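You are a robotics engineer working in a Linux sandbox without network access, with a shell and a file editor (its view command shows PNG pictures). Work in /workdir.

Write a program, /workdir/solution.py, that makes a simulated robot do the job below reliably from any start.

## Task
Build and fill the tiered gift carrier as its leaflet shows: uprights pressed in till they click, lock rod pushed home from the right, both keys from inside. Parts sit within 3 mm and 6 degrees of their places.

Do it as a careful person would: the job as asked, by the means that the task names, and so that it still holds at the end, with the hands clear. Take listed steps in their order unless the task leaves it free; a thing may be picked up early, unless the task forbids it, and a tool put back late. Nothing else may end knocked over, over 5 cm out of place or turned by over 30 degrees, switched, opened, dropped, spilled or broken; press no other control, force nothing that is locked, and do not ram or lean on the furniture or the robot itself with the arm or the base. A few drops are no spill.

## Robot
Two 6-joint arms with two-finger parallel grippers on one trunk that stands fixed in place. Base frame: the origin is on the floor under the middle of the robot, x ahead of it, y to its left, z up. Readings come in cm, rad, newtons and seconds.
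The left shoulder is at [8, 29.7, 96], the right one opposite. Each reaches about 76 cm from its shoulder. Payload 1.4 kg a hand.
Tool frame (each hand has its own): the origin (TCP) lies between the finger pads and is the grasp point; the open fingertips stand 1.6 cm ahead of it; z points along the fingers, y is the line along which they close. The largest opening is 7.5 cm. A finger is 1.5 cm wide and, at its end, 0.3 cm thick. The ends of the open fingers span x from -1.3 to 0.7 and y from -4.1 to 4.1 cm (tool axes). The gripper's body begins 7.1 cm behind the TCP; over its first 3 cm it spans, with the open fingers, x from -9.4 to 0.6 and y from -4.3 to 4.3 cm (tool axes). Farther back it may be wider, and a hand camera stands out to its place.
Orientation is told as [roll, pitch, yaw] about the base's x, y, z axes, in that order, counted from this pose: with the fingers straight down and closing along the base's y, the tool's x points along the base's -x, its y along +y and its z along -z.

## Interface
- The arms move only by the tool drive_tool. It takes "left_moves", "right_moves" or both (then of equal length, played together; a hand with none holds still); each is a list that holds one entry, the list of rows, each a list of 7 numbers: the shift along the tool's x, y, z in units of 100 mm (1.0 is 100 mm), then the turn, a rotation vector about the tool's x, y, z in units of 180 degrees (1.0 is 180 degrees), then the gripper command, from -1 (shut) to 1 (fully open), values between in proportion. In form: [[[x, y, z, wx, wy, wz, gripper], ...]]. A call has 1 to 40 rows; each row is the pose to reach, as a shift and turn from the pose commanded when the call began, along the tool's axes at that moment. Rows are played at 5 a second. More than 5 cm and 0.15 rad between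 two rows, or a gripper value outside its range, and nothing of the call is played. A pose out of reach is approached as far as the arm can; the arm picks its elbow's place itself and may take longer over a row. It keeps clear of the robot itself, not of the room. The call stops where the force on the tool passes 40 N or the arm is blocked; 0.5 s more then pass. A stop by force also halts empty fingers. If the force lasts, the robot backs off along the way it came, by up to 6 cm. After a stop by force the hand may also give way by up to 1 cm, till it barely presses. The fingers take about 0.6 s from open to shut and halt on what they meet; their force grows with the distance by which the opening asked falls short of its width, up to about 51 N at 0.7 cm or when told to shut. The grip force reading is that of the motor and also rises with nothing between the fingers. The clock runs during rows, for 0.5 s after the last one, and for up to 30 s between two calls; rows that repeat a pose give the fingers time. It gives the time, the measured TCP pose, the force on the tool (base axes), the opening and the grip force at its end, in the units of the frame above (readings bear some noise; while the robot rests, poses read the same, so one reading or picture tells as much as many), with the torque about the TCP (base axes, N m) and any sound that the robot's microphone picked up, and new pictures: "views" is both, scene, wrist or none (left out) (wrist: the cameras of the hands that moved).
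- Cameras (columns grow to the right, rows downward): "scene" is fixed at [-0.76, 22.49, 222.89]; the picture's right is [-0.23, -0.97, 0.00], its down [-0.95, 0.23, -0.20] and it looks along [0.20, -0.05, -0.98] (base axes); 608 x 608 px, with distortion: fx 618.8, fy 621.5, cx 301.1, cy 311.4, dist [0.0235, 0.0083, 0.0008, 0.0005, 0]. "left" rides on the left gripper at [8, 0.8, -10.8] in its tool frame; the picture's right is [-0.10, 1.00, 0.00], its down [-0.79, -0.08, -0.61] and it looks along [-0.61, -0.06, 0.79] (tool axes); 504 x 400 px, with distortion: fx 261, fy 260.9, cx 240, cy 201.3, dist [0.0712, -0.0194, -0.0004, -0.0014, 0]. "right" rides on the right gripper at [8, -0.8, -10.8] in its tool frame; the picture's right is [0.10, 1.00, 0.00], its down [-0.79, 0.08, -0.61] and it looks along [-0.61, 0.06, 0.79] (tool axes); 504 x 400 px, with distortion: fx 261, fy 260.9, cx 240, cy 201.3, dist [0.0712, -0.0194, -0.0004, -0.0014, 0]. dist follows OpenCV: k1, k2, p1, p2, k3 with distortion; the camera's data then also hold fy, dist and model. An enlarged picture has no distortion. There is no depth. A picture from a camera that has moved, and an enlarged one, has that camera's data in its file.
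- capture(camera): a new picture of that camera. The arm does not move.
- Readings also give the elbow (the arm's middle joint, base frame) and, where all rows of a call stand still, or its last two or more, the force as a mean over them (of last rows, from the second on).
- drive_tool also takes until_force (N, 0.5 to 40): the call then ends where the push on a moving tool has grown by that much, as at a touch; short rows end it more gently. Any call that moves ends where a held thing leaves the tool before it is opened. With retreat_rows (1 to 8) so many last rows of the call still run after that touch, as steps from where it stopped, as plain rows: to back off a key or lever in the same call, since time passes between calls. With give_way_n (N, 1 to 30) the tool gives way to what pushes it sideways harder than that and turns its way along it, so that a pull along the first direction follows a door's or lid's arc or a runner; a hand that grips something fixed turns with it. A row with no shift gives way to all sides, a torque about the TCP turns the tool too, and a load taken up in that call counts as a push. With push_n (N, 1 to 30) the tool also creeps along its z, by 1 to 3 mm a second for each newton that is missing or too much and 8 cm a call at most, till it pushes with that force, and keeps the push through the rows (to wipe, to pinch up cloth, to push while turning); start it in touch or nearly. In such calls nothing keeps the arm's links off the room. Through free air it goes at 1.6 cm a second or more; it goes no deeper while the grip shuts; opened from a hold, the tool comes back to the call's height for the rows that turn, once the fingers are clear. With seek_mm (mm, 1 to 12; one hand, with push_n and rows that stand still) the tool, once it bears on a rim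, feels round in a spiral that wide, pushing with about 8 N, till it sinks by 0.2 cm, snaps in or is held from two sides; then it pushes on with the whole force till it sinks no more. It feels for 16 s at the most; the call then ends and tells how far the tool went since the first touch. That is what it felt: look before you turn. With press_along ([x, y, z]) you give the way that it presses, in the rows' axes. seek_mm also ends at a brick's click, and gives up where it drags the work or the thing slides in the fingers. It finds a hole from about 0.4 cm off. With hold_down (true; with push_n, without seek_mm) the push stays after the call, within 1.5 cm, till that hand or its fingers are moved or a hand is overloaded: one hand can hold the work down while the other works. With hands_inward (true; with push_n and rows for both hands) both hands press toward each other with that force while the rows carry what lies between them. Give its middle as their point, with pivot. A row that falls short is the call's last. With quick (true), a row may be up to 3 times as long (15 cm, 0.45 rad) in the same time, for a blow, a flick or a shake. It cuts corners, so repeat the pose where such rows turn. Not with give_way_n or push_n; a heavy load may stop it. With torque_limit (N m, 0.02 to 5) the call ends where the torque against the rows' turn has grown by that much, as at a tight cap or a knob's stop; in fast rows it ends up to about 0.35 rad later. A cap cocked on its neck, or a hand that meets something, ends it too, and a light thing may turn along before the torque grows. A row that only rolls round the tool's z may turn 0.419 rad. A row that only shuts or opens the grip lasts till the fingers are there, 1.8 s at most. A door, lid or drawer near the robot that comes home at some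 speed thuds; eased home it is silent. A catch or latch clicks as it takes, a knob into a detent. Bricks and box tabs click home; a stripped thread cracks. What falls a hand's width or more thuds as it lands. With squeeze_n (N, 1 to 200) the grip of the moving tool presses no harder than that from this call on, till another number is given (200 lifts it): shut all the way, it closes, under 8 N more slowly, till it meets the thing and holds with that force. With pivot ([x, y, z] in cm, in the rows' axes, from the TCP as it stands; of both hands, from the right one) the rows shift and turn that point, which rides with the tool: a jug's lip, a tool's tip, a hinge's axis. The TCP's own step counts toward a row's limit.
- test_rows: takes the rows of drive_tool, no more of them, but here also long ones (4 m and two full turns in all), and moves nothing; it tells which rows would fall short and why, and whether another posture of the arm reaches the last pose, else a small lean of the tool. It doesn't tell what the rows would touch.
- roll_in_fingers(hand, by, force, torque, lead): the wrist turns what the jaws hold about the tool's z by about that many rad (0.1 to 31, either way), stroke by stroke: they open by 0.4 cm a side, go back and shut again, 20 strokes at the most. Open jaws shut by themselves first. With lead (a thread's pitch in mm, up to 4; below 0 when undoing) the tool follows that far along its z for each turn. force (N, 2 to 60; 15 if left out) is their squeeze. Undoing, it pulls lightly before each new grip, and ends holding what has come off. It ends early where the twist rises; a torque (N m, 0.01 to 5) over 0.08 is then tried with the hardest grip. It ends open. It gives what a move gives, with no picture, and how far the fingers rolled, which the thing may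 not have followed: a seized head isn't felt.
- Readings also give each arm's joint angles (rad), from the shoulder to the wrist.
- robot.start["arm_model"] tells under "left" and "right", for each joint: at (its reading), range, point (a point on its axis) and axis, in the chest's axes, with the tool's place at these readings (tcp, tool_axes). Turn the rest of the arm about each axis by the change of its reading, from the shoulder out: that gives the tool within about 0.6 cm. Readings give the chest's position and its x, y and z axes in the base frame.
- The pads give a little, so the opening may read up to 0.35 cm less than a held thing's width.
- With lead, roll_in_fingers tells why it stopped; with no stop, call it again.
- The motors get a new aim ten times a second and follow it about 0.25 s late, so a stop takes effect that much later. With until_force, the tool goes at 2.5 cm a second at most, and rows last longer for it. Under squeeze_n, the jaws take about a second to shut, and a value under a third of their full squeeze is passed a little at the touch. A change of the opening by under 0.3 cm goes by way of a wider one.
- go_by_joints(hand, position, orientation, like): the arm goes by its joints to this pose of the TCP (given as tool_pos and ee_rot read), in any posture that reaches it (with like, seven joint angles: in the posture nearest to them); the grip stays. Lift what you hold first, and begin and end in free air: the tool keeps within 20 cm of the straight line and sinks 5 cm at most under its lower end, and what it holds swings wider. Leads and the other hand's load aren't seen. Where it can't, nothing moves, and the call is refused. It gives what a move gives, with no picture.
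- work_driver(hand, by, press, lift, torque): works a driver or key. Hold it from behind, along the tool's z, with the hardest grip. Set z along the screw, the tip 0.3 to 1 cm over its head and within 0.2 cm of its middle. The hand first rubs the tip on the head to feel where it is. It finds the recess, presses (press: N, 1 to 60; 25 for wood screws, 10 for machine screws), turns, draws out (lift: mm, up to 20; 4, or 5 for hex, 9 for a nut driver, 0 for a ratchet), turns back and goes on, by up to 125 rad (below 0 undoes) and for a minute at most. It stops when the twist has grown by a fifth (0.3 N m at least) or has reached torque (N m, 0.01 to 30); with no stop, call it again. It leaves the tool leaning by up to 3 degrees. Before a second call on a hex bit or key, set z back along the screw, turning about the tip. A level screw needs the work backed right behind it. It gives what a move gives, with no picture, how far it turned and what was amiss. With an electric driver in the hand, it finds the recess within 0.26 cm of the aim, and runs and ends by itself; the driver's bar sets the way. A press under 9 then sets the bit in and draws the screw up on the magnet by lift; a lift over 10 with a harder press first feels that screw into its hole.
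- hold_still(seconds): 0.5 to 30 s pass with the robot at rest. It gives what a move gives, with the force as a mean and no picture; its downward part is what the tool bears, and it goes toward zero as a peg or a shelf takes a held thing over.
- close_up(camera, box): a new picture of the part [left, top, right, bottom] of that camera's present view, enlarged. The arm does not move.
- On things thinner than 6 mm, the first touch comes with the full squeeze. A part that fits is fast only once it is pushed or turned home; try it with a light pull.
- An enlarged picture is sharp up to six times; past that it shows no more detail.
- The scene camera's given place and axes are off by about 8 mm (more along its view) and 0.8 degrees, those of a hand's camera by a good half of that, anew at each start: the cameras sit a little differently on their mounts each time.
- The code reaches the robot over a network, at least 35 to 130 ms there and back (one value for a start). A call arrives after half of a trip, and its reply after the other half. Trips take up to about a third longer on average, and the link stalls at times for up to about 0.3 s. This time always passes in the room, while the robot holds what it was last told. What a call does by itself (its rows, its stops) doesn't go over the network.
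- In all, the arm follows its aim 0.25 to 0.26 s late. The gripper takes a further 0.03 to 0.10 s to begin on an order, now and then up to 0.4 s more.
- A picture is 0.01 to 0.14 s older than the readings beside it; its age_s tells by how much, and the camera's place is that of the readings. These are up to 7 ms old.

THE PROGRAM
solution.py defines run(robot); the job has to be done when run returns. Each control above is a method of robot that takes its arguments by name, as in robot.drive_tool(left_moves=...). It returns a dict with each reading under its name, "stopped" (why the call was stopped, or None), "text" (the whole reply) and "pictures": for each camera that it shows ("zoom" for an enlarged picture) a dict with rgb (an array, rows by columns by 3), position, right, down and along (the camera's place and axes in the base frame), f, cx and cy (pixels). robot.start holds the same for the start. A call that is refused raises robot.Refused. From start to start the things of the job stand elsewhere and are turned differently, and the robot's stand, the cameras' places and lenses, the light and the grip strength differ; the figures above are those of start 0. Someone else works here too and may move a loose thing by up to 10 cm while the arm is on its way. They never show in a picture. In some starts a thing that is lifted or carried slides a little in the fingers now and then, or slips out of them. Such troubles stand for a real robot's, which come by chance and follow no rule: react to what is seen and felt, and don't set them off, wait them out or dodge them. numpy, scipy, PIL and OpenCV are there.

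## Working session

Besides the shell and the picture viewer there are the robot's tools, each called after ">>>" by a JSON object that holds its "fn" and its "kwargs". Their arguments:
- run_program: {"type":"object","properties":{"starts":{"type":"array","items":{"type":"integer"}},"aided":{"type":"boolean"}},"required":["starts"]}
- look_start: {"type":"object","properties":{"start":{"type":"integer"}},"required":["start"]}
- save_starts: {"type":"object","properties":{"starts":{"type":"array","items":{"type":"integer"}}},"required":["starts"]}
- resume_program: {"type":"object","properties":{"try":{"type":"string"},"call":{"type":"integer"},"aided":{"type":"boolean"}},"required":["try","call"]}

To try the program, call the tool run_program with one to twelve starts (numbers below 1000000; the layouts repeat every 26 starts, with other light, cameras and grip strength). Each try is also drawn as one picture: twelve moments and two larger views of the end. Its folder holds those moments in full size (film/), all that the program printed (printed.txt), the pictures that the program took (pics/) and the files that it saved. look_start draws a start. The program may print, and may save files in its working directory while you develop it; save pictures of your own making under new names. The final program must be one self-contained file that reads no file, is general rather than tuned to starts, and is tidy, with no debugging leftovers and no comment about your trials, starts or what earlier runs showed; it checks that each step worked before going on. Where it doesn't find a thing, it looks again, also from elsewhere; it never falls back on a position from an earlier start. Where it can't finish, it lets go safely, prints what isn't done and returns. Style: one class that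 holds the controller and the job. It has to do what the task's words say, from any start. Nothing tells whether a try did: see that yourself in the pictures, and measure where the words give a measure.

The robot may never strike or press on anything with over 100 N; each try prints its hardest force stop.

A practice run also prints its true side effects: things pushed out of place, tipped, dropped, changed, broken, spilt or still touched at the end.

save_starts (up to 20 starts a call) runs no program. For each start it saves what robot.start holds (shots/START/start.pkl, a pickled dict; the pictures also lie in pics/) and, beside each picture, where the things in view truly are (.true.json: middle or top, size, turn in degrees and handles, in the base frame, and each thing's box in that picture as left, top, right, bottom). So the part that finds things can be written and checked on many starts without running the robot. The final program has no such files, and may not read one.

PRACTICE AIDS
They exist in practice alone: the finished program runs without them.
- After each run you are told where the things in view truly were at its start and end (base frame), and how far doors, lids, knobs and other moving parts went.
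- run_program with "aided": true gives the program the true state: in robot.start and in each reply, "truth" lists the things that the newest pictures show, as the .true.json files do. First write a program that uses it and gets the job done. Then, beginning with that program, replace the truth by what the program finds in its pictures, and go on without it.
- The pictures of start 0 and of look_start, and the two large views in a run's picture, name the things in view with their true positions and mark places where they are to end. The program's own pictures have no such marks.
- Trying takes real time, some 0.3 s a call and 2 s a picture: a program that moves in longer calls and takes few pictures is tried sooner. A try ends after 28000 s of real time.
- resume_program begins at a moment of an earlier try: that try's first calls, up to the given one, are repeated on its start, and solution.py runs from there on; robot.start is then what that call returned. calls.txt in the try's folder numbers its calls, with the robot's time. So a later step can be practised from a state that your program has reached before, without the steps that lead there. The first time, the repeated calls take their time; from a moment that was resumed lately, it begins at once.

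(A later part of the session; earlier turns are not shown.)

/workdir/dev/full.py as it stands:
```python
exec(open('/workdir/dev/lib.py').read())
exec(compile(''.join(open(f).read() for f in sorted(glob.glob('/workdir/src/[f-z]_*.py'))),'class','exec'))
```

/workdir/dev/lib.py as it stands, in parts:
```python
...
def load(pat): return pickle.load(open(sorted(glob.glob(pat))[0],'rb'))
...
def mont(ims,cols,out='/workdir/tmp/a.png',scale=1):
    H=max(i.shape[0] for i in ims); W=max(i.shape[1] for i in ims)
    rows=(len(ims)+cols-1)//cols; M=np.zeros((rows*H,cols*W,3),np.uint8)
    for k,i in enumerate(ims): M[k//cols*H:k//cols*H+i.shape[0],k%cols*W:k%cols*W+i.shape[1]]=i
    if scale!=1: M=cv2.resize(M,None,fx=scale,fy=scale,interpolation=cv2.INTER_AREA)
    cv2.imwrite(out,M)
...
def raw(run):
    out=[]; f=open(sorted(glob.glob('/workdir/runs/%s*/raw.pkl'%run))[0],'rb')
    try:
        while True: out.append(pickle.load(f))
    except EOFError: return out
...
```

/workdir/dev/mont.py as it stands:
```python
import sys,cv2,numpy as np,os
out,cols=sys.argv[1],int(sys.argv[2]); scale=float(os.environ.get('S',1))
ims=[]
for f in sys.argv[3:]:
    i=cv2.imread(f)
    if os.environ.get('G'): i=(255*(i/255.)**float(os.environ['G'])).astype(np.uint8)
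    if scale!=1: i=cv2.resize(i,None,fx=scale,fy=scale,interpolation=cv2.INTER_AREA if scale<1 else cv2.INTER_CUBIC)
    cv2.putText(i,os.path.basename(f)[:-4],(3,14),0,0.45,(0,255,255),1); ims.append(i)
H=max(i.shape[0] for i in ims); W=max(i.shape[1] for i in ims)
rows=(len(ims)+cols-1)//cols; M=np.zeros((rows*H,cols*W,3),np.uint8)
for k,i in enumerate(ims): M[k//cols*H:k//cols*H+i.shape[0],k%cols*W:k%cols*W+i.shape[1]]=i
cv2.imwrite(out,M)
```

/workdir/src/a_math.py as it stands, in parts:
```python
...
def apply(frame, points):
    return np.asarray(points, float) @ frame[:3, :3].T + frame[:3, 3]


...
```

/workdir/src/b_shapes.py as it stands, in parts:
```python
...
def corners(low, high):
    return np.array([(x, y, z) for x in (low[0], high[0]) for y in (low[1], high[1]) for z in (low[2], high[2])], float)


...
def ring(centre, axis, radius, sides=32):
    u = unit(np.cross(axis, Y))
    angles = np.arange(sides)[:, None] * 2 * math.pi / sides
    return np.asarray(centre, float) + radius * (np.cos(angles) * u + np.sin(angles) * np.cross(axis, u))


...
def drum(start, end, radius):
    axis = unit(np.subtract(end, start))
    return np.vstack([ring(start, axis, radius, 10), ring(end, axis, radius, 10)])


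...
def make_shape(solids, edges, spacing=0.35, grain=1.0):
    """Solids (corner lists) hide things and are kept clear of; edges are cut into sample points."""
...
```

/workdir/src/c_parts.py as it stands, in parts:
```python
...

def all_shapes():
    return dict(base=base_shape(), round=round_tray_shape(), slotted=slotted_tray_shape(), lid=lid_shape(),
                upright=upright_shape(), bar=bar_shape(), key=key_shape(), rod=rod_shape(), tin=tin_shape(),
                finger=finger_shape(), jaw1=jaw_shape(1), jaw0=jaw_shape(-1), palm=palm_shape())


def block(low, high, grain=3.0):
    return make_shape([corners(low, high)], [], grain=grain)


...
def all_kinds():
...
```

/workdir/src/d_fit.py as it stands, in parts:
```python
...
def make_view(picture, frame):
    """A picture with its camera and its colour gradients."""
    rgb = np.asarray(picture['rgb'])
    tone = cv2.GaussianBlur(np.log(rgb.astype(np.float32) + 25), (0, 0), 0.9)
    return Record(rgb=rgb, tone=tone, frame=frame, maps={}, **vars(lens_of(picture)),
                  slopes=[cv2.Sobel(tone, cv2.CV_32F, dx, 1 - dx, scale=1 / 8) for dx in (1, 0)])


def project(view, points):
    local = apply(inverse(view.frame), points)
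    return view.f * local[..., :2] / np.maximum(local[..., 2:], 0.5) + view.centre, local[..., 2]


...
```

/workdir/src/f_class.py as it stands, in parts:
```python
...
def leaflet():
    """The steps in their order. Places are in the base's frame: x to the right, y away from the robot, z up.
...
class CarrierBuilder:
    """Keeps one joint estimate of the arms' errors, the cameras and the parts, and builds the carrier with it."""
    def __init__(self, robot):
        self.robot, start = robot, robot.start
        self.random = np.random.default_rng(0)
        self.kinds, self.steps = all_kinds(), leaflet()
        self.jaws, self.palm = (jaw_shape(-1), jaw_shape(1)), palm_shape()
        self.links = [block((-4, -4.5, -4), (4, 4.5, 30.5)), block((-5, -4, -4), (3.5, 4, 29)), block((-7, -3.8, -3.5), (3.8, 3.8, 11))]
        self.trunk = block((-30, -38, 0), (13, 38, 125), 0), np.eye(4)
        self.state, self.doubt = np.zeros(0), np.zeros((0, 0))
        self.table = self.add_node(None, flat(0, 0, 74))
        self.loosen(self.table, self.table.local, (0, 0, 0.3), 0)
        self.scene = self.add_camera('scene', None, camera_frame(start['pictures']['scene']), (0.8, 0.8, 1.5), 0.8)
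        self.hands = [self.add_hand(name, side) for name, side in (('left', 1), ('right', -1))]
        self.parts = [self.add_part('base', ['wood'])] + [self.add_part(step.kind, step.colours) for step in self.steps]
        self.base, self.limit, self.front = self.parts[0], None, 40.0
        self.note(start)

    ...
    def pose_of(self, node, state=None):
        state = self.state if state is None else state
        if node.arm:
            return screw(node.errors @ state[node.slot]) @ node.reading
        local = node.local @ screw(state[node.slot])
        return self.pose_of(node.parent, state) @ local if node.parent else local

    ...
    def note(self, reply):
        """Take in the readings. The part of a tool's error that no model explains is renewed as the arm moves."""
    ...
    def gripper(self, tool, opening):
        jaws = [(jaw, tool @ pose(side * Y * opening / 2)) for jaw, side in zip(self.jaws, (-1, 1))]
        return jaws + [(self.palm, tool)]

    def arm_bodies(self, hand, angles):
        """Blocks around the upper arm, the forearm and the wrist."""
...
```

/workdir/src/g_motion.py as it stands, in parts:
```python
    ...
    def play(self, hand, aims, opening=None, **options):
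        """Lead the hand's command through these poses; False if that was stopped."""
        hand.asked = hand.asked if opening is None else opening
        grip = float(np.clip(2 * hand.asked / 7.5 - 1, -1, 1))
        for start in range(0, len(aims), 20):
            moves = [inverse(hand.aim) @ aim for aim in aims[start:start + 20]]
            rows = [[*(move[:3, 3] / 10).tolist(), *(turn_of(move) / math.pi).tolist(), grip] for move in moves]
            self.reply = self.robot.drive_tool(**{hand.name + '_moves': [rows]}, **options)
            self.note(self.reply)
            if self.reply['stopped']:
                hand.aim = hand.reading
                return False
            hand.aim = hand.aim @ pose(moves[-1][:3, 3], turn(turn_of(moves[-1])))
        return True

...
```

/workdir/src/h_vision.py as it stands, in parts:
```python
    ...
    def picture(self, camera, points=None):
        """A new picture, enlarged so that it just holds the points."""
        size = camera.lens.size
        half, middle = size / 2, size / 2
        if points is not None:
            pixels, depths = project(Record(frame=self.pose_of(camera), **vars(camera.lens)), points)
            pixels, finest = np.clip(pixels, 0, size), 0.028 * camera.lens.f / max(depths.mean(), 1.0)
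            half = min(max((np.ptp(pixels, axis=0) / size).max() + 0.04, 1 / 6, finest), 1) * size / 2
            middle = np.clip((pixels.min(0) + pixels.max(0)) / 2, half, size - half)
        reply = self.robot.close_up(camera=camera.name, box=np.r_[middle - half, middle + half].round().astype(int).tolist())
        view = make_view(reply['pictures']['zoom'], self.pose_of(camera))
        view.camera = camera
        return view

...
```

```bash
cd /workdir; ./lg 015 | awk '/>snap_in/{f=1} /<snap_in/{f=0} f||/DONE|SETB|nose|heard|>do|off|Error|<adv/' | sed -E 's/ op [0-9./]+//'
```

```text
19 >do left upright
36 off [.28 .08 .10][.47 -.07 .83] held [-4.88 -.05 5.63][-162.30 .08 -76.73]
39 off [.04 -.16 .00][-.11 .06 .11] held [-4.88 -.06 5.63][-162.30 -.07 -76.76]
40 mv r 1 cmd [-.14 -.05 -.35] got [-.17 -.08 -.39] lead [.01 -.09 .03] F [ 0.1 0.5 -0.7] nose[.04 -.02 1.16][.11 -.06 .10]
41 mv r 1 cmd [.04 .03 -.73] got [.01 -.01 -.60] lead [.05 -.05 -.10] F [-0.9 1.8 0.5] nose[.03 -.06 .56][-.21 .10 -.26]
42 mv r 1 cmd [.04 .05 -.55] got [.01 .11 -.39] lead [.07 -.11 -.26] F [-1.8 -1. 1. ] nose[-.09 -.08 .17][-.34 .21 .31]
42 <advance .17
42 >snap_in right 
43 mv r 3 cmd [-.45 -.48 -1.62] got [.04 -.09 -.10] lead [-.42 -.50 -1.78] F [ 1. -0.1 3.9] 
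44 mv r 3 cmd [-.52 -.53 -1.59] got [-.05 -.01 -.24] lead [-.88 -1.01 -3.13] F [-2.4 1.7 5.6] heard: snap 
45 mv r 4 cmd [.95 .91 3.27] got [.01 .06 .27] lead [.06 -.17 -.13] F [0.8 0.4 0.4] 
49 DONE left upright [.07 -.03 .08][.03 .08 .18]
50 >do right upright
64 off [.21 -.09 -.12][-.14 .33 .64] held [-5.45 .00 5.03][158.07 .19 85.97]
68 off [-.02 -.00 -.20][-.20 .09 -.03] held [-5.45 .01 5.02][158.05 .13 86.02]
69 mv r 1 cmd [.03 .01 -.35] got [.08 -.08 -.13] lead [.07 .09 .09] F [-0.1 0.2 -0.1] nose[.12 .08 1.22][.20 -.15 -.32]
70 mv r 1 cmd [-.05 .09 -.48] got [-.01 .05 -.52] lead [.03 .13 .13] F [-0.6 0.6 -0.8] nose[.00 -.03 .70][-.45 .29 -.22]
71 mv r 1 cmd [-.03 .04 -.69] got [-.02 -.01 -.49] lead [.01 .18 -.07] F [-1.9 0.9 1.1] nose[.01 .01 .21][.03 .29 -.19]
71 <advance .21
71 >snap_in right 
72 mv r 3 cmd [-.38 -.22 -1.30] got [-.05 .11 -.06] lead [-.32 -.14 -1.32] F [ 1.2 -1.5 2.5] 
73 mv r 3 cmd [-.39 -.26 -1.29] got [-.02 -.03 -.24] lead [-.69 -.38 -2.37] F [-1.7 1.1 6.3] heard: snap 
74 mv r 3 cmd [.70 .57 2.69] got [.03 .13 .24] lead [-.02 .06 .08] F [ 0.5 -0.1 0.3] 
78 DONE right upright [-.02 -.03 .05][-.09 .33 -.24]
79 >do round-welled tray
98 off [.27 -.39 -.16][-.65 -.23 .35] held [1.41 -5.75 4.28][175.93 -.03 -36.99]
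101 off [.11 .04 .33][.11 .08 .40] held [1.41 -5.75 4.28][175.93 -.02 -36.98]
102 mv r 1 cmd [-.04 .15 -.34] got [-.08 .17 -.56] lead [.43 .21 .88] F [ 1.5 0.7 -1.2] nose[-.03 -.02 16.16][.12 .18 -.06]
103 mv r 2 cmd [.03 -.02 -.90] got [.08 -.03 -.32] lead [.38 .22 .30] F [ 1.3 -0.7 0.5] nose[-.00 .06 15.84][.11 .18 -.06]
104 mv r 1 cmd [-.06 .00 -.34] got [-.05 -.01 -.11] lead [.37 .23 .07] F [ 0.3 -1.8 0.6] nose[-.00 .07 15.80][.83 .35 -.17]
105 mv r 1 cmd [-.01 .01 -.03] got [-.03 .02 .06] lead [.39 .22 -.03] F [ 0.4 -0.8 0.1] nose[-.02 .02 15.83][.48 .17 -.17]
106 mv r 1 cmd [.02 -.02 .07] got [.04 .00 .04] lead [.37 .20 .00] F [-0.5 -2.1 -2.1] nose[-.01 .01 15.80][-.18 -.06 -.03]
107 mv r 1 cmd [-.02 -.02 -.04] got [.00 .01 .04] lead [.35 .17 -.08] F [ 1.4 -0.4 0.6] nose[-.02 .02 15.85][-.08 .05 -.13]
108 mv r 1 cmd [.02 -.02 .04] got [.00 .00 -.02] lead [.37 .15 -.02] F [-0.2 -0.5 -0.4] nose[-.02 .02 15.83][-.08 -.06 -.07]
109 mv r 1 cmd [-.03 -.13 -.03] got [.15 -.17 .01] lead [.19 .19 -.05] F [ 1.6 -0.2 0.6] nose[.14 .18 15.87][.17 -.05 .10]
110 mv r 1 cmd [-.31 .19 .05] got [-.12 .14 -.06] lead [.00 .24 .05] F [-0.3 -1. 1. ] nose[-.02 .08 15.83][.38 -.05 .23]
111 mv r 1 cmd [.08 .14 -.00] got [-.37 -.01 -.52] lead [.45 .39 .57] F [ 0.8 -1.1 -0.9] nose[.01 -.39 15.17][-1.14 -.75 .31]
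112 mv r 3 cmd [.30 -.01 -1.99] got [.16 .00 -1.91] lead [.59 .39 .49] F [ 0.8 -0.6 -1.3] nose[.04 -.19 13.30][-.68 -.53 -.18]
113 mv r 4 cmd [.13 -.01 -3.05] got [.15 -.12 -3.10] lead [.57 .50 .54] F [ 0.9 -0.4 -2.1] nose[.12 .05 1.29][.39 .05 -.27]
114 mv r 4 cmd [-.02 .10 -2.96] got [-.09 .02 -2.86] lead [.64 .58 .44] F [ 0. 0.1 -1.4] nose[.09 -.04 7.41][.24 .04 -.31]
115 mv r 1 cmd [.06 .07 -.33] got [.04 .06 -.27] lead [.65 .59 .38] F [-0.5 -0.7 -1.8] nose[-.01 .00 7.15][.29 -.06 .24]
116 mv r 1 cmd [.02 .00 -.33] got [-.03 -.04 -.47] lead [.71 .63 .53] F [ 0.2 0.8 -2. ] nose[.05 -.06 6.63][-.21 -.29 .19]
117 mv r 1 cmd [.05 .04 -.36] got [.05 -.01 -.15] lead [.70 .68 .31] F [ 0.6 0.1 -1.1] nose[.04 -.02 6.48][-.23 .11 .07]
118 mv r 1 cmd [-.00 .06 -.37] got [.02 .11 -.36] lead [.68 .63 .31] F [-0.4 -0.9 -1.9] nose[-.08 .02 6.13][-.07 .16 .11]
119 mv r 1 cmd [-.02 -.05 -.36] got [.09 -.06 -.39] lead [.57 .64 .34] F [ 1.6 0.8 -1.2] nose[.03 .12 5.75][.03 .21 -.34]
120 mv r 1 cmd [-.12 .01 -.35] got [-.11 .08 -.42] lead [.56 .57 .41] F [ 0.1 -0.3 -0.9] nose[-.08 .03 5.35][.29 .04 .07]
121 mv r 1 cmd [-.00 -.08 -.33] got [.00 .00 -.31] lead [.56 .49 .39] F [-0.4 -0.5 -1.9] nose[-.06 .01 5.02][.04 -.07 -.04]
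122 mv r 1 cmd [-.01 -.07 -.35] got [-.04 .03 -.26] lead [.59 .39 .31] F [ 0.6 0. -1.5] nose[-.11 -.01 4.78][.24 .04 -.02]
123 mv r 1 cmd [.03 -.10 -.33] got [-.07 -.13 -.49] lead [.70 .41 .47] F [ 0. -0.5 -1.3] nose[.04 -.14 4.22][-.47 -.07 -.21]
124 mv r 1 cmd [.10 .03 -.38] got [.13 .04 -.22] lead [.66 .40 .31] F [-0.4 0. -1.3] nose[-.03 .01 4.03][-.17 -.07 .17]
125 mv r 1 cmd [-.03 -.02 -.36] got [-.07 -.18 -.66] lead [.71 .56 .60] F [-1.2 -0.6 -2.9] nose[.15 -.05 3.39][.03 .05 .07]
126 mv r 4 cmd [.05 .17 -2.99] got [.05 .20 -2.72] lead [.70 .53 .34] F [-0.3 -0.1 -2. ] nose[-.07 .02 .67][.18 .16 .23]
127 mv r 1 cmd [-.01 -.04 -.34] got [-.08 .02 -.37] lead [.78 .48 .37] F [-1.1 0. -1. ] nose[-.09 -.07 .27][-.07 .05 .24]
128 mv r 1 cmd [.07 -.06 -.28] got [.22 -.12 -.29] lead [.63 .54 .38] F [ 1.9 0.3 -0.8] nose[.07 .15 -.01][.03 .16 -.10]
129 mv r 1 cmd [-.00 .00 .24] got [-.01 .00 .00] lead [.64 .54 .62] F [ 0.3 -0.1 -2.4] nose[.07 .14 -.01][.03 .16 -.10]
129 <advance -.01
132 off [-.08 .05 -.10][-.06 .65 -.24] held [1.36 -5.75 4.33][176.20 .11 -36.02]
133 mv r 1 cmd [-.05 -.04 -.36] got [-.11 .05 -.19] lead [.63 .41 .50] F [-1. -0.6 -0.7] nose[-.13 -.04 .73][.16 .25 .02]
134 mv r 1 cmd [.06 -.10 -.51] got [.02 .03 -.31] lead [.67 .28 .30] F [-0.4 -2.6 0. ] nose[-.11 -.02 .41][.07 -.04 -.16]
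135 mv r 1 cmd [.04 -.13 -.41] got [.06 -.12 -.40] lead [.64 .27 .30] F [-1. 0.2 3.5] nose[.03 .03 .01][.07 -.09 -.32]
135 <advance .01
139 DONE round-welled tray [-.05 .05 .01][.13 .02 -.24]
140 >do back left tin
160 off [.51 -.70 -.06][.42 -1.45 .20] held [1.98 -.01 2.44][-93.88 -94.08 48.96]
164 off [-.12 .04 -.26][.01 .17 .04] held [1.98 -.01 2.44][-93.84 -93.97 49.04]
165 mv l 1 cmd [.01 .08 -.35] got [.03 .04 -.08] lead [.12 -.00 -.17] F [0.4 0. 0.9] nose[.04 .03 .75][.18 .09 .20]
166 mv l 1 cmd [-.02 .04 -.42] got [.06 .04 -.03] lead [.04 -.00 -.56] F [-0.1 0.3 2. ] nose[.00 .09 .73][.24 .22 -.22]
167 mv l 1 cmd [-.08 .00 -.32] got [-.08 .16 -.55] lead [.04 -.16 -.33] F [-0.5 -0.7 -0.1] nose[-.17 .01 .18][.06 .28 -.19]
168 mv l 1 cmd [.01 -.16 -.17] got [-.07 -.13 -.16] lead [.11 -.19 -.34] F [-0.6 1.7 -0.3] nose[-.03 -.06 .02][.28 .01 -.00]
168 <advance .02
172 DONE back left tin [.22 .00 .20][-1.89 -6.48 -.05]
173 >do back right tin
195 off [-.08 .44 -.01][2.43 -.11 .89] held [1.64 -.00 2.18][-93.72 -93.53 49.21]
200 off [.75 -.21 .91][.10 -1.64 -.30] held [1.65 -.01 2.17][-93.44 -93.35 49.34]
201 mv r 2 cmd [-.66 -.43 -.31] got [.03 .02 -.07] lead [-2.17 -1.59 -2.63] F [-2.3 -0.5 2.2] the right forearm leant on something, up to 11 N nose[-.39 .71 1.94][1.18 1.17 .03]
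202 mv r 2 cmd [-.71 -.44 -.36] got [-.03 .00 -.02] lead [-2.84 -2.03 -2.97] F [-0.6 -0.5 0.9] the right forearm leant on something, up to 10 N nose[-.40 .69 1.92][1.44 1.30 -.17]
203 mv r 2 cmd [-.69 -.46 -.22] got [-.15 -.27 -.02] lead [-3.38 -2.22 -3.17] F [-0.8 -1.3 1.3] the right forearm leant on something, up to 10 N nose[-.11 .55 1.91][1.91 .59 .01]
204 mv r 1 cmd [-.57 -.15 .13] got [-.32 -.25 .08] lead [-3.63 -2.12 -3.12] F [-0.3 -1.3 1. ] the right forearm leant on something, up to 10 N nose[.16 .16 1.99][.87 -.05 -.60]
205 mv r 1 cmd [-.11 .11 .15] got [-.06 -.04 .05] lead [-3.68 -1.97 -3.02] F [1.4 0.2 1.2] the right forearm leant on something, up to 10 N nose[.21 .07 2.03][.17 -.51 .04]
206 mv r 1 cmd [-.09 .11 .05] got [-.05 .02 -.01] lead [-3.73 -1.88 -2.96] F [1.6 0.9 0.2] the right forearm leant on something, up to 9 N nose[.17 .03 2.02][.29 -.17 -.17]
207 mv r 1 cmd [-.18 .22 .00] got [-.12 .08 -.06] lead [-3.78 -1.74 -2.90] F [ 1.1 -0.1 1.1] the right forearm leant on something, up to 9 N nose[.08 -.10 1.95][-.04 .05 -.15]
208 mv r 1 cmd [.24 .22 -.06] got [-.12 -.09 .01] lead [-3.43 -1.43 -2.97] F [ 0.2 -1.3 1.3] the right forearm leant on something, up to 9 N nose[.18 -.25 1.96][-.67 -.39 -.20]
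209 mv r 1 cmd [.39 -.03 -.03] got [.11 .00 .01] lead [-3.15 -1.46 -3.01] F [-0.2 -0.5 2.3] the right forearm leant on something, up to 10 N nose[.19 -.15 1.97][-.75 -.61 .02]
210 mv r 1 cmd [-.15 .16 -.05] got [.06 .14 -.04] lead [-3.36 -1.45 -3.02] F [ 0.7 -0.4 2.4] the right forearm leant on something, up to 10 N nose[.03 -.06 1.92][-.06 .05 .18]
211 mv r 1 cmd [.10 .39 -.05] got [-.07 .06 -.03] lead [-3.19 -1.11 -3.05] F [-0.4 -1.5 0.5] the right forearm leant on something, up to 11 N nose[-.03 -.13 1.89][-.12 .13 -.28]
212 mv r 1 cmd [.50 -.23 -.03] got [.10 -.03 .03] lead [-2.79 -1.31 -3.10] F [ 0.3 -1.4 1.3] the right forearm leant on something, up to 12 N nose[.01 -.04 1.91][-.38 -.26 .20]
213 mv r 1 cmd [-.28 -.28 -.00] got [.19 .08 -.08] lead [-3.26 -1.67 -3.03] F [ 0.2 -0.5 1.1] the right forearm leant on something, up to 12 N nose[-.08 .20 1.82][.92 .56 .19]
214 mv r 1 cmd [-.43 .37 -.03] got [-.41 -.09 .14] lead [-3.28 -1.21 -3.20] F [-0.2 -1.2 1.8] the right forearm leant on something, up to 11 N nose[.02 -.29 1.96][-.53 -.04 -.68]
215 mv r 1 cmd [-.00 .00 .84] got [-.19 -.11 .15] lead [-3.09 -1.10 -2.51] F [ 2.4 -0.6 0.7] the right forearm leant on something, up to 11 N nose[.13 -.51 2.12][-1.11 -.45 -.63]
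215 <advance 1.96
219 off [-.72 .05 1.04][1.03 .65 -1.82] held [1.70 -.01 2.15][-92.84 -93.07 49.69]
220 mv r 1 cmd [.53 .40 -.41] got [.54 .26 -.15] lead [-3.10 -.97 -2.77] F [ 0.6 -1.5 1.7] the right forearm leant on something, up to 9 N nose[.23 .04 1.97][.08 .04 -.27]
221 mv r 1 cmd [-.06 .21 -.51] got [.04 .31 -.07] lead [-3.19 -1.07 -3.21] F [ 0.8 -0.2 1.6] the right forearm leant on something, up to 11 N nose[-.09 .12 1.90][.33 .12 .11]
222 mv r 1 cmd [-.12 -.09 -.33] got [.13 .29 -.03] lead [-3.44 -1.45 -3.51] F [ 1.2 -1.3 3.3] the right forearm leant on something, up to 12 N nose[-.38 .28 1.86][.81 .33 .18]
223 mv r 1 cmd [-.27 -.39 -.00] got [-.03 -.06 .01] lead [-3.68 -1.78 -3.52] F [1.3 0.4 0.8] the right forearm leant on something, up to 13 N nose[-.32 .25 1.88][.80 .24 .20]
224 mv r 1 cmd [-.24 -.33 .07] got [-.11 -.25 -.03] lead [-3.81 -1.86 -3.42] F [ 0.9 -0.6 1.5] the right forearm leant on something, up to 13 N nose[-.07 .09 1.84][.33 .11 .04]
225 mv r 1 cmd [-.10 -.08 -.01] got [-.07 -.07 -.01] lead [-3.84 -1.87 -3.41] F [ 0.4 -0.9 2.1] the right forearm leant on something, up to 14 N nose[-.00 .01 1.84][.14 .09 -.03]
226 mv r 1 cmd [.04 .00 .00] got [.00 -.01 -.01] lead [-3.80 -1.86 -3.40] F [ 1.9 -1.2 0.9] the right forearm leant on something, up to 12 N nose[.01 .01 1.83][.14 .09 -.03]
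227 mv r 1 cmd [-.02 -.10 .00] got [-.10 -.18 .02] lead [-3.72 -1.78 -3.42] F [ 0.4 -2.2 1.7] the right forearm leant on something, up to 13 N nose[.19 -.13 1.85][-.46 -.33 -.10]
228 mv r 1 cmd [-.01 .26 -.02] got [.02 .08 -.02] lead [-3.75 -1.59 -3.42] F [ 0.9 -0.5 2. ] the right forearm leant on something, up to 13 N nose[.10 -.10 1.82][-.35 -.14 .11]
229 mv r 1 cmd [.23 .27 -.05] got [-.03 .16 .05] lead [-3.49 -1.48 -3.52] F [ 0.5 -1.3 2.1] the right forearm leant on something, up to 12 N nose[-.06 -.13 1.87][-.43 -.06 -.18]
230 mv r 1 cmd [.28 -.28 .02] got [.27 .00 -.04] lead [-3.48 -1.76 -3.45] F [1.9 0.7 0.8] the right forearm leant on something, up to 13 N nose[-.06 .16 1.82][.38 .18 .26]
231 mv r 1 cmd [-.46 -.11 -.03] got [-.13 -.05 -.04] lead [-3.82 -1.83 -3.44] F [0.8 0. 1.2] the right forearm leant on something, up to 14 N nose[-.02 .01 1.78][.22 .17 .01]
232 mv r 1 cmd [.03 .32 -.02] got [-.09 .10 .11] lead [-3.70 -1.60 -3.57] F [ 0.2 -1.6 1.7] the right forearm leant on something, up to 12 N nose[-.12 -.09 1.90][.01 -.06 -.41]
233 mv r 1 cmd [.47 -.33 .13] got [.09 -.24 .01] lead [-3.31 -1.69 -3.46] F [1.3 0.4 0.2] the right forearm leant on something, up to 12 N nose[.14 -.04 1.90][-.32 -.66 .34]
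234 mv r 1 cmd [-.30 -.14 -.03] got [.04 .08 -.16] lead [-3.65 -1.91 -3.33] F [ 1.8 -0.1 0.3] the right forearm leant on something, up to 13 N nose[.03 .02 1.73][.18 .15 .39]
235 mv r 1 cmd [-.26 .51 -.17] got [-.14 .15 .06] lead [-3.77 -1.55 -3.55] F [-0.9 -2.3 2.3] the right forearm leant on something, up to 12 N nose[-.15 -.13 1.79][.15 .62 -.63]
236 mv r 1 cmd [-.00 .00 .76] got [-.20 -.14 .13] lead [-3.57 -1.41 -2.92] F [ 0.5 -1.3 1.2] the right forearm leant on something, up to 12 N nose[-.01 -.37 1.92][-.57 .18 -.73]
236 <advance 1.79
240 off [-.85 .10 .90][.03 .14 -3.23] held [1.68 -.02 2.16][-93.00 -93.45 49.29]
241 mv r 2 cmd [.68 .37 -.33] got [.35 .30 -.34] lead [-3.23 -1.34 -2.91] F [ 0.2 -0.6 1.2] the right forearm leant on something, up to 11 N nose[.25 -.34 1.61][-.55 -1.08 .12]
242 mv r 2 cmd [.32 .31 -.77] got [.26 .36 -.14] lead [-3.17 -1.39 -3.54] F [ 0. -1.3 2.9] the right forearm leant on something, up to 12 N nose[-.12 -.01 1.46][.45 -.19 -.02]
243 mv r 1 cmd [.02 -.11 -.32] got [.06 .17 -.15] lead [-3.21 -1.68 -3.71] F [-0.3 -2.4 2.2] the right forearm leant on something, up to 13 N nose[-.31 .06 1.30][.50 .28 .54]
244 mv r 1 cmd [-.05 -.28 -.20] got [-.02 -.05 -.01] lead [-3.24 -1.91 -3.90] F [-0.3 -1.1 2.3] the right forearm leant on something, up to 14 N nose[-.26 .02 1.28][.11 .23 .45]
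245 mv r 1 cmd [-.00 -.23 -.01] got [.01 -.02 .02] lead [-3.25 -2.13 -3.92] F [-0.9 -1. 2. ] the right forearm leant on something, up to 14 N nose[-.24 .03 1.30][.20 .23 .32]
246 mv r 1 cmd [-.01 -.22 .04] got [-.09 -.11 -.02] lead [-3.18 -2.24 -3.87] F [-0.6 -1.3 1.1] the right forearm leant on something, up to 14 N nose[-.13 -.10 1.28][-.28 .09 .28]
247 mv r 1 cmd [.12 -.10 -.04] got [.09 -.03 .05] lead [-3.15 -2.31 -3.95] F [-2.1 -1.5 1.6] the right forearm leant on something, up to 15 N nose[-.09 -.01 1.34][.03 .14 -.14]
248 mv r 1 cmd [.07 -.09 .06] got [.00 -.07 .01] lead [-3.08 -2.34 -3.90] F [-2. -1.2 2.2] the right forearm leant on something, up to 15 N nose[-.02 -.02 1.35][-.07 .11 -.23]
249 mv r 1 cmd [.03 -.14 .01] got [.11 -.08 .02] lead [-3.16 -2.39 -3.91] F [-0.5 -0.7 2.9] the right forearm leant on something, up to 14 N nose[.08 .07 1.36][-.21 -.23 .21]
250 mv r 1 cmd [-.22 .15 -.01] got [.02 .24 -.05] lead [-3.40 -2.48 -3.87] F [-0.6 -0.5 2. ] the right forearm leant on something, up to 13 N nose[-.18 .15 1.31][.67 .27 .02]
251 mv r 1 cmd [-.01 -.05 .00] got [-.07 -.22 .01] lead [-3.34 -2.32 -3.88] F [-1.5 -1.5 2.3] the right forearm leant on something, up to 14 N nose[.04 .01 1.32][-.02 -.07 -.22]
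252 mv r 1 cmd [.11 -.19 .01] got [.03 .02 .03] lead [-3.25 -2.53 -3.90] F [-0.1 0.3 1.2] the right forearm leant on something, up to 14 N nose[.03 .05 1.35][.05 -.15 .01]
253 mv r 1 cmd [-.35 -.03 .03] got [.08 .08 -.02] lead [-3.68 -2.64 -3.85] F [1.4 1.9 1.5] the right forearm leant on something, up to 14 N nose[-.07 .16 1.33][.78 .31 .14]
254 mv r 1 cmd [-.13 .26 .04] got [-.27 .09 -.01] lead [-3.55 -2.46 -3.80] F [-0.6 -1.2 1.4] the right forearm leant on something, up to 13 N nose[-.17 -.15 1.32][-.31 -.11 .06]
255 mv r 1 cmd [.54 -.33 -.03] got [.20 -.22 .03] lead [-3.21 -2.57 -3.86] F [ 0.5 -0.3 1.9] the right forearm leant on something, up to 13 N nose[.07 .02 1.34][-.21 -.23 .05]
256 mv r 1 cmd [-.35 -.23 .00] got [.05 .06 -.06] lead [-3.61 -2.87 -3.80] F [0.2 0.3 1.7] the right forearm leant on something, up to 13 N nose[.00 .10 1.28][.35 .14 .02]
257 mv r 1 cmd [-.33 .44 -.04] got [-.23 .16 .03] lead [-3.71 -2.58 -3.87] F [-0.2 -0.9 2.7] the right forearm leant on something, up to 13 N nose[-.18 -.14 1.31][-.04 .14 -.37]
258 mv r 1 cmd [-.00 .00 .73] got [-.12 -.10 .10] lead [-3.59 -2.48 -3.24] F [-0.8 -0.6 0.7] the right forearm leant on something, up to 13 N nose[-.09 -.29 1.41][-.39 -.04 -.31]
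258 <advance 1.31
262 off [.03 -.06 .37][.17 .19 .98] held [1.67 -.01 2.17][-93.01 -93.44 49.29]
263 mv r 1 cmd [-.10 .10 -.38] got [-.08 .05 -.01] lead [-3.61 -2.44 -3.61] F [ 0.1 -0.9 1.4] the right forearm leant on something, up to 10 N nose[-.05 -.01 1.46][.22 .72 -.03]
264 mv r 1 cmd [.01 -.07 -.33] got [.00 -.09 .00] lead [-3.60 -2.41 -3.93] F [-0.2 -3. 1.8] the right forearm leant on something, up to 15 N nose[.07 -.04 1.46][-.07 .13 -.13]
265 mv r 1 cmd [.04 .06 -.30] got [.02 -.02 .01] lead [-3.58 -2.34 -4.24] F [-0.9 -1.2 1.7] the right forearm leant on something, up to 16 N nose[.09 -.02 1.47][-.06 .13 -.30]
266 mv r 1 cmd [.03 .06 .01] got [.04 .10 .08] lead [-3.59 -2.37 -4.31] F [-0.7 -1.9 2.7] the right forearm leant on something, up to 16 N nose[-.00 .03 1.55][.06 .00 -.24]
267 mv r 1 cmd [.03 -.01 .09] got [.07 .03 -.02] lead [-3.64 -2.41 -4.20] F [-0.7 0. 2.4] the right forearm leant on something, up to 17 N nose[-.03 .10 1.53][.17 -.18 .40]
268 mv r 1 cmd [-.13 -.10 -.02] got [-.05 -.04 -.01] lead [-3.71 -2.48 -4.21] F [-1. -1.6 2.3] the right forearm leant on something, up to 16 N nose[.01 .04 1.52][-.01 -.04 .06]
269 mv r 1 cmd [-.18 .07 -.02] got [.00 .02 .00] lead [-3.89 -2.43 -4.23] F [-0.1 -1.1 1.6] the right forearm leant on something, up to 16 N nose[-.02 .04 1.52][.17 .05 .06]
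270 mv r 1 cmd [.08 .13 .02] got [-.02 .03 .01] lead [-3.79 -2.33 -4.22] F [-0.8 -1.6 1.1] the right forearm leant on something, up to 16 N nose[-.05 .02 1.53][.13 .08 -.06]
271 mv r 1 cmd [.11 -.28 .03] got [.01 -.04 .01] lead [-3.70 -2.56 -4.21] F [-0.6 -0.8 2.9] the right forearm leant on something, up to 16 N nose[-.01 .03 1.54][.06 .02 .03]
272 mv r 1 cmd [-.33 -.06 .01] got [-.02 .05 -.06] lead [-4.00 -2.68 -4.14] F [ 0. -1.3 1.8] the right forearm leant on something, up to 16 N nose[-.07 .01 1.47][.08 .28 .08]
273 mv r 1 cmd [.04 .28 -.05] got [-.06 .20 .13] lead [-3.90 -2.60 -4.32] F [0.7 0.2 2. ] the right forearm leant on something, up to 16 N nose[-.26 -.05 1.60][-.14 .04 -.17]
274 mv r 1 cmd [.46 -.46 .13] got [.18 -.34 -.03] lead [-3.62 -2.72 -4.16] F [ 0.3 -0.7 1.3] the right forearm leant on something, up to 16 N nose[.11 .07 1.57][-.53 -.54 .20]
275 mv r 1 cmd [-.39 -.17 -.09] got [.08 .18 -.11] lead [-4.10 -3.07 -4.14] F [-0.2 0.7 1.5] the right forearm leant on something, up to 14 N nose[-.09 .20 1.45][.76 .23 .14]
276 <advance 1.80
276 SETBACK the back right tin does not go in
276 SETBACK the back right tin does not go in
```

```bash
cd /workdir; ls runs/015_start1/film runs/015_start1/ck*; ./lg 015 173 200 | grep -v see | sed -E 's/ op [0-9./]+//' | tail -16; cd runs/015_start1; S=0.8 python3 ../../dev/mont.py ../../tmp/a.png 3 v0200.jpg v0199.jpg film/$(ls film | tail -3 | head -1)
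```

```text
runs/015_start1/ck_0050_s1.pkl
runs/015_start1/ck_0079_s2.pkl
runs/015_start1/ck_0140_s3.pkl
runs/015_start1/ck_0173_s4.pkl

runs/015_start1/film:
00_67s.png
01_91s.png
02_105s.png
03_127s.png
04_146s.png
05_172s.png
06_193s.png
07_230s.png
08_257s.png
09_305s.png
10_341s.png
11_388s.png
196 mv r 2 cmd [.30 -.15 -3.92] got [.93 .23 -3.06] lead [-.30 -.25 -.83] F [-0.6 0.6 0.4] 
197 mv r 1 cmd [-.64 -.37 -.84] got [-.05 .06 -.04] lead [-.89 -.68 -1.63] F [-1.4 -0.5 0.6] the right forearm leant on something, up to 7 N 
198 mv r 1 cmd [-.60 -.44 -.78] got [-.02 .02 -.02] lead [-1.48 -1.14 -2.39] F [-2.3 -0.2 1.9] the right forearm leant on something, up to 11 N 
200 off [.75 -.21 .91][.10 -1.64 -.30] held [1.65 -.01 2.17][-93.44 -93.35 49.34]
200 >advance right [47.64 -13.87 79.31] 
Traceback (most recent call last):
 File "addon", line 92, in run
 File "<string>", line 6, in main
 File "addon", line 63, in method
 File "solution.py", line 1456, in do
 return self.insert(plan, step)
 ~~~~~~~~~~~^^^^^^^^^^^^
 File "addon", line 63, in method
 File "solution.py", line 1443, in insert
 raise Setback(f'the {step.name} does not go in')
<run_path>.Setback: the back right tin does not go in
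```

View /workdir/tmp/a.png

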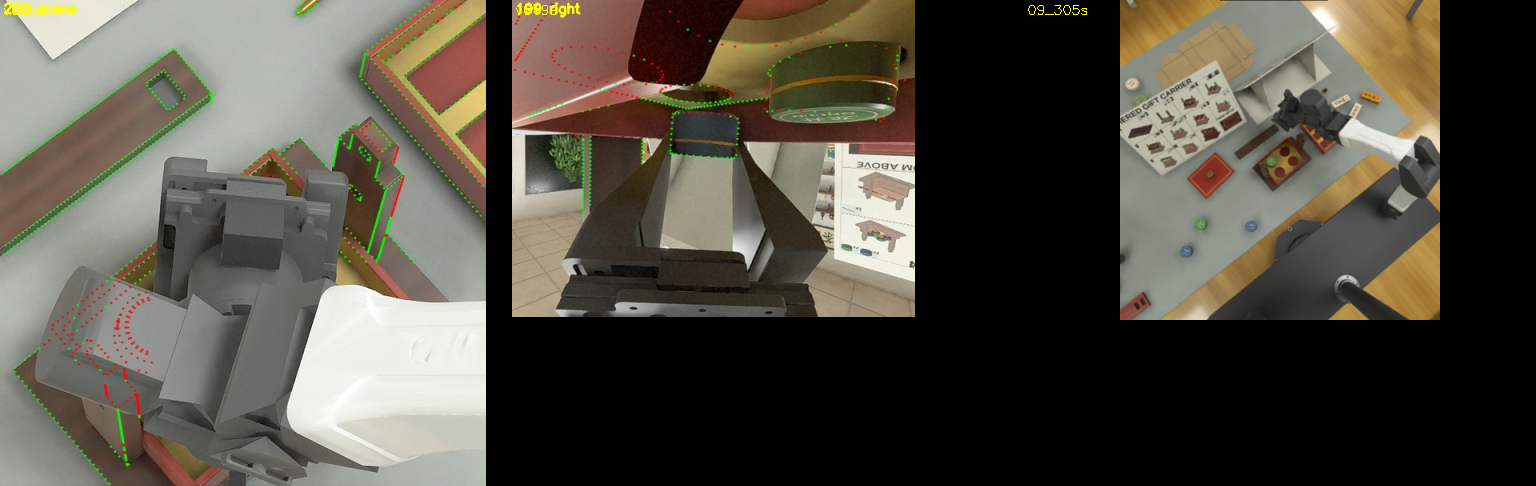

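```bash
cd /workdir; cat >> dev/full.py <<'EOF'
import json
def ck(pat):
    class U(pickle.Unpickler):
        def find_class(s,m,n): return globals().get(n) or super().find_class(m,n)
    d=U(open(sorted(glob.glob(pat))[-1],'rb')).load(); c=CarrierBuilder.__new__(CarrierBuilder); c.__dict__=d['d']; c.robot=Record(start=d['start'])
    c.kinds,c.steps=all_kinds(),leaflet()
    for p in c.parts: p.kind=c.kinds[p.name]; p.shape=p.kind.shape
    f=CarrierBuilder(c.robot); c.links,c.palm,c.jaws=f.links,f.palm,f.jaws
    return c
def shot(c,run,n):
    "the view of call n of a run, with the readings of then"
    R=raw(run); e=[e for e in R if e['n']==n and e['name']=='close_up'][0]; c.note([x['r'] for x in R if x['n']<n and x['name']=='drive_tool'][-1])
    k=[x['n'] for x in R if x['name']=='close_up'].index(n); d=glob.glob('/workdir/runs/%s*'%run)[0]
    f=sorted(glob.glob(d+'/pics/*zoom.json'),key=lambda f:int(os.path.basename(f).split('_')[0]))[-len([x for x in R if x['name']=='close_up']):][k]
    p=json.load(open(f)); p['rgb']=cv2.imread(f[:-4]+'png')[...,::-1]; cam=c.scene if e['kw']['camera']=='scene' else [h.camera for h in c.hands if h.name==e['kw']['camera']][0]
    v=make_view(p,c.pose_of(cam)); v.camera=cam; return v
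def wire(view,bodies,im=None,col=(0,255,255)):
    if im is None: im=(255*(view.rgb[...,::-1]/255.)**0.7).astype(np.uint8).copy()
    for shape,F in bodies:
        for piece in shape.pieces:
            u,dp=project(view,apply(F,piece))
            if dp.min()>2: cv2.polylines(im,[cv2.convexHull(u.round().astype(np.int32))],True,col,1,cv2.LINE_AA)
    return im
EOF
cat > tmp/t18.py <<'EOF'
exec(open('dev/full.py').read())
c=ck('runs/015*/ck_0173*'); ims=[]; print(c.hands[1].arm.axes,c.hands[1].arm.points,c.hands[1].arm.wrist,c.hands[1].arm.tool[:3,3])
for n,h in ((36,1),(98,0),(160,0),(200,1),(64,0),(195,1)):
    v=shot(c,'015',n); im=None
    for H in c.hands: im=wire(v,c.arm_bodies(H,H.angles),im); im=wire(v,c.gripper(c.pose_of(H),H.opening)[2:],im,(255,128,0))
    ims.append(im)
mont(ims,3,scale=0.7)
EOF
python3 tmp/t18.py
```

```text
[[ 0.  0.  1.]
 [ 0.  1.  0.]
 [ 0.  1. -0.]
 [ 0.  1. -0.]
 [-1.  0.  0.]
 [ 0. -0. -1.]] [[  6.01  -29.99   91.92 ]
 [  8.011 -29.992  96.01 ]
 [  8.008 -29.99  122.408]
 [ 32.511 -29.993 128.406]
 [ 36.458 -29.992 121.012]
 [ 32.511 -29.988 117.475]] [ 32.511 -29.988 121.012] [ 28.107 -29.989 104.38 ]
```

View /workdir/tmp/a.png

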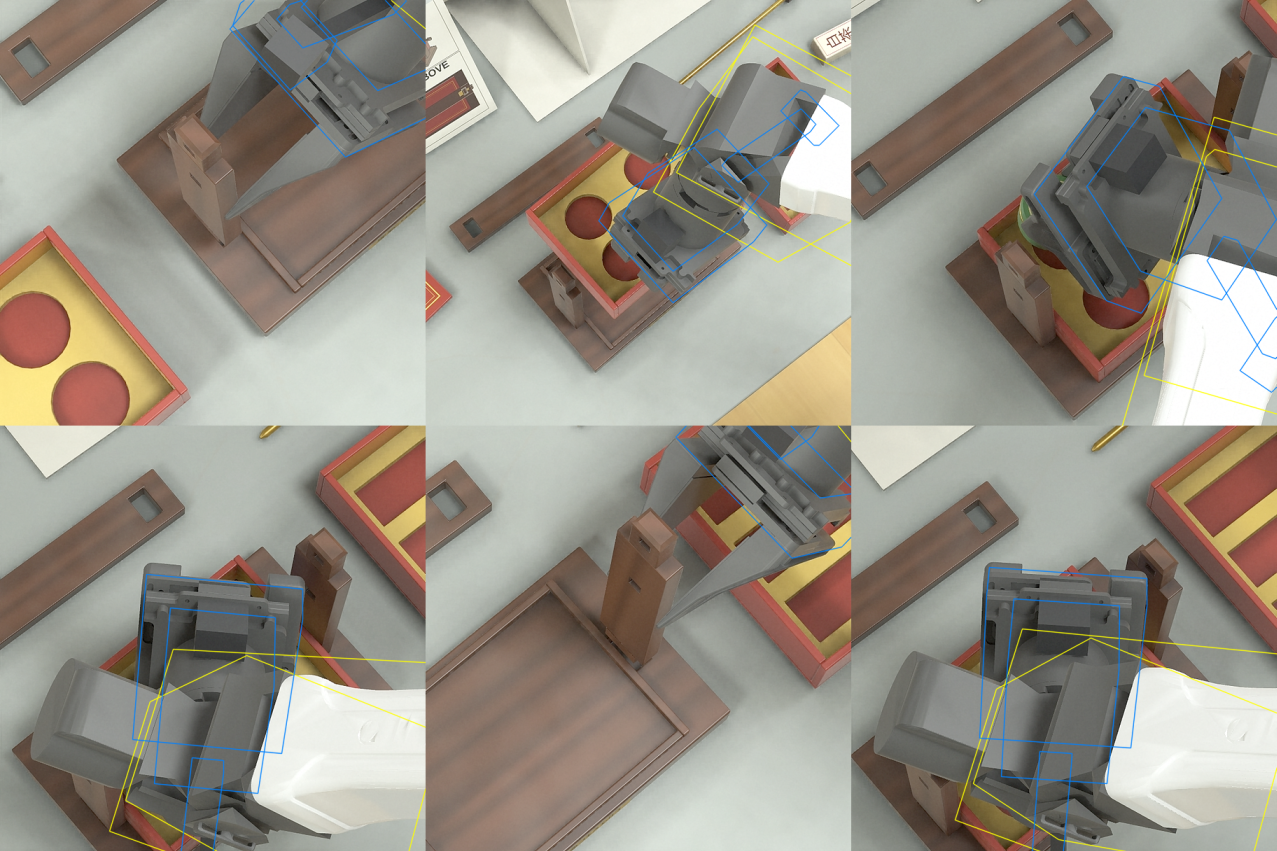

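```bash
cd /workdir; python3 - <<'EOF'
p='/workdir/src/c_parts.py'; s=open(p).read()
s=s.replace('''def all_shapes():''','''def wrist_shape():
    """The origin is where the last two axes meet; z points to the knuckle and x to the motor that stands out ahead."""
    knuckle, motor = drum((0, -3.6, 7.4), (0, 3.6, 7.4), 3.4), drum((3.5, 0, 0), (9.4, 0, 0), 3.3)
    bracket = np.vstack([corners((0, -2.6, 5), (3.5, 2.6, 9.5)), corners((3.5, -2.6, 0), (8.5, 2.6, 3))])
    return make_shape([knuckle, motor, bracket, corners((-3.4, -3.6, -3.6), (3.5, 3.6, 3.6))], [], grain=2.0)


def all_shapes():''')
open(p,'w').write(s)
p='/workdir/src/f_class.py'; s=open(p).read()
s=s.replace("block((-7, -3.8, -3.5), (3.8, 3.8, 11))]","wrist_shape()]")
open(p,'w').write(s)
EOF
sed -i 's/((36,1),(98,0),(160,0),(200,1),(64,0),(195,1))/((98,0),(160,0),(200,1),(132,0),(139,0),(172,0))/' tmp/t18.py; python3 tmp/t18.py >/dev/null
```

```text
/workdir/src/a_math.py:92: RuntimeWarning: invalid value encountered in divide
  return np.asarray(vector, float) / np.linalg.norm(vector)
Traceback (most recent call last):
  File "/workdir/tmp/t18.py", line 2, in <module>
    c=ck('runs/015*/ck_0173*'); ims=[]; print(c.hands[1].arm.axes,c.hands[1].arm.points,c.hands[1].arm.wrist,c.hands[1].arm.tool[:3,3])
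  File "<string>", line 10, in ck
  File "class", line 45, in __init__
  File "/workdir/src/c_parts.py", line 137, in wrist_shape
    return make_shape([knuckle, motor, bracket, corners((-3.4, -3.6, -3.6), (3.5, 3.6, 3.6))], [], grain=2.0)
  File "/workdir/src/b_shapes.py", line 114, in make_shape
    return Record(solids=[planes_of(solid) for solid in solids], pieces=solids, hull=hull, middle=middle,
                          ~~~~~~~~~^^^^^^^
  File "/workdir/src/b_shapes.py", line 11, in planes_of
    return np.unique(np.round(ConvexHull(points).equations, 5), axis=0)
                              ~~~~~~~~~~^^^^^^^^
  File "scipy/spatial/_qhull.pyx", line 2492, in scipy.spatial._qhull.ConvexHull.__init__
  File "scipy/spatial/_qhull.pyx", line 284, in scipy.spatial._qhull._Qhull.__init__
ValueError: Points cannot contain NaN
```

View /workdir/tmp/a.png

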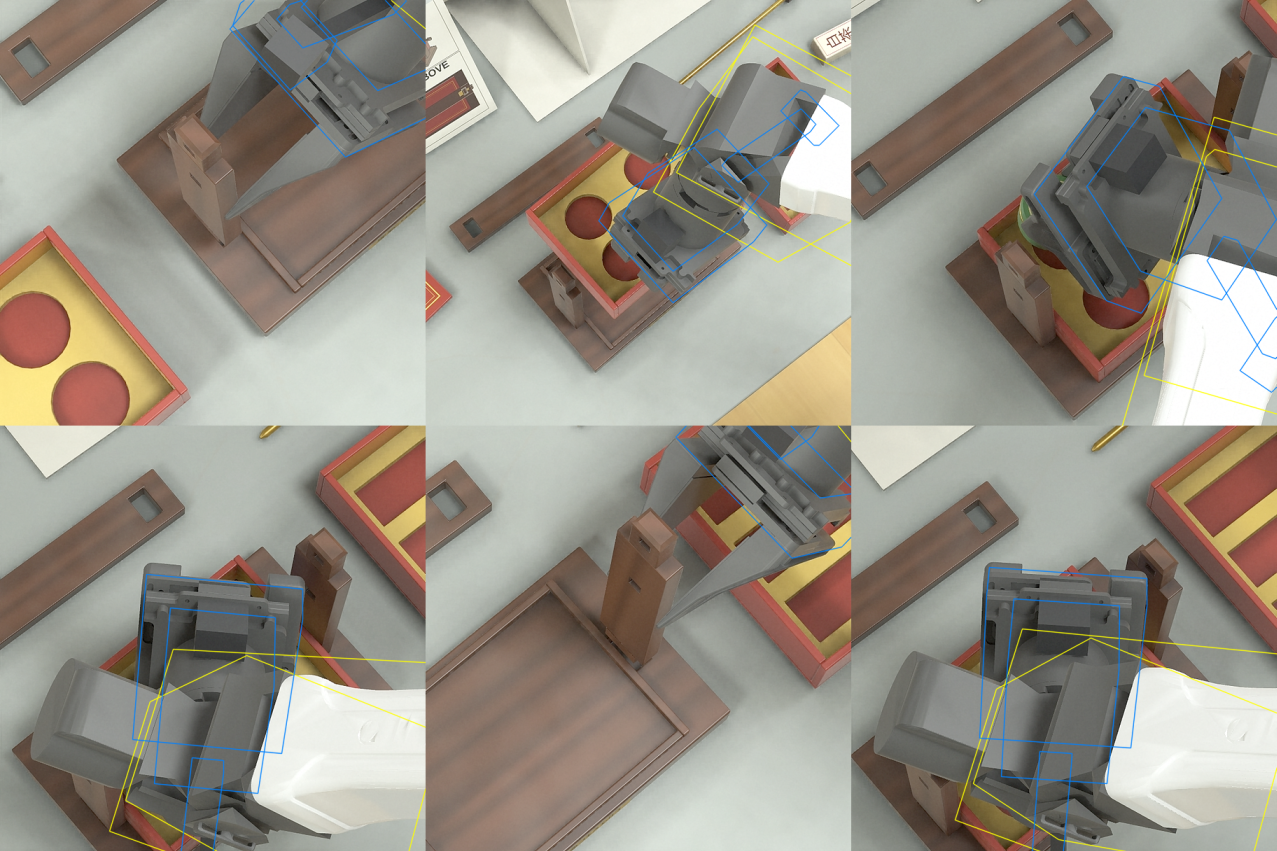

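```bash
cd /workdir; sed -i 's/    u = unit(np.cross(axis, Y))/    u = unit(np.cross(axis, Y if abs(axis[1]) < 0.9 else Z))/' src/b_shapes.py; python3 tmp/t18.py >/dev/null && echo ok
```

```text
ok
```

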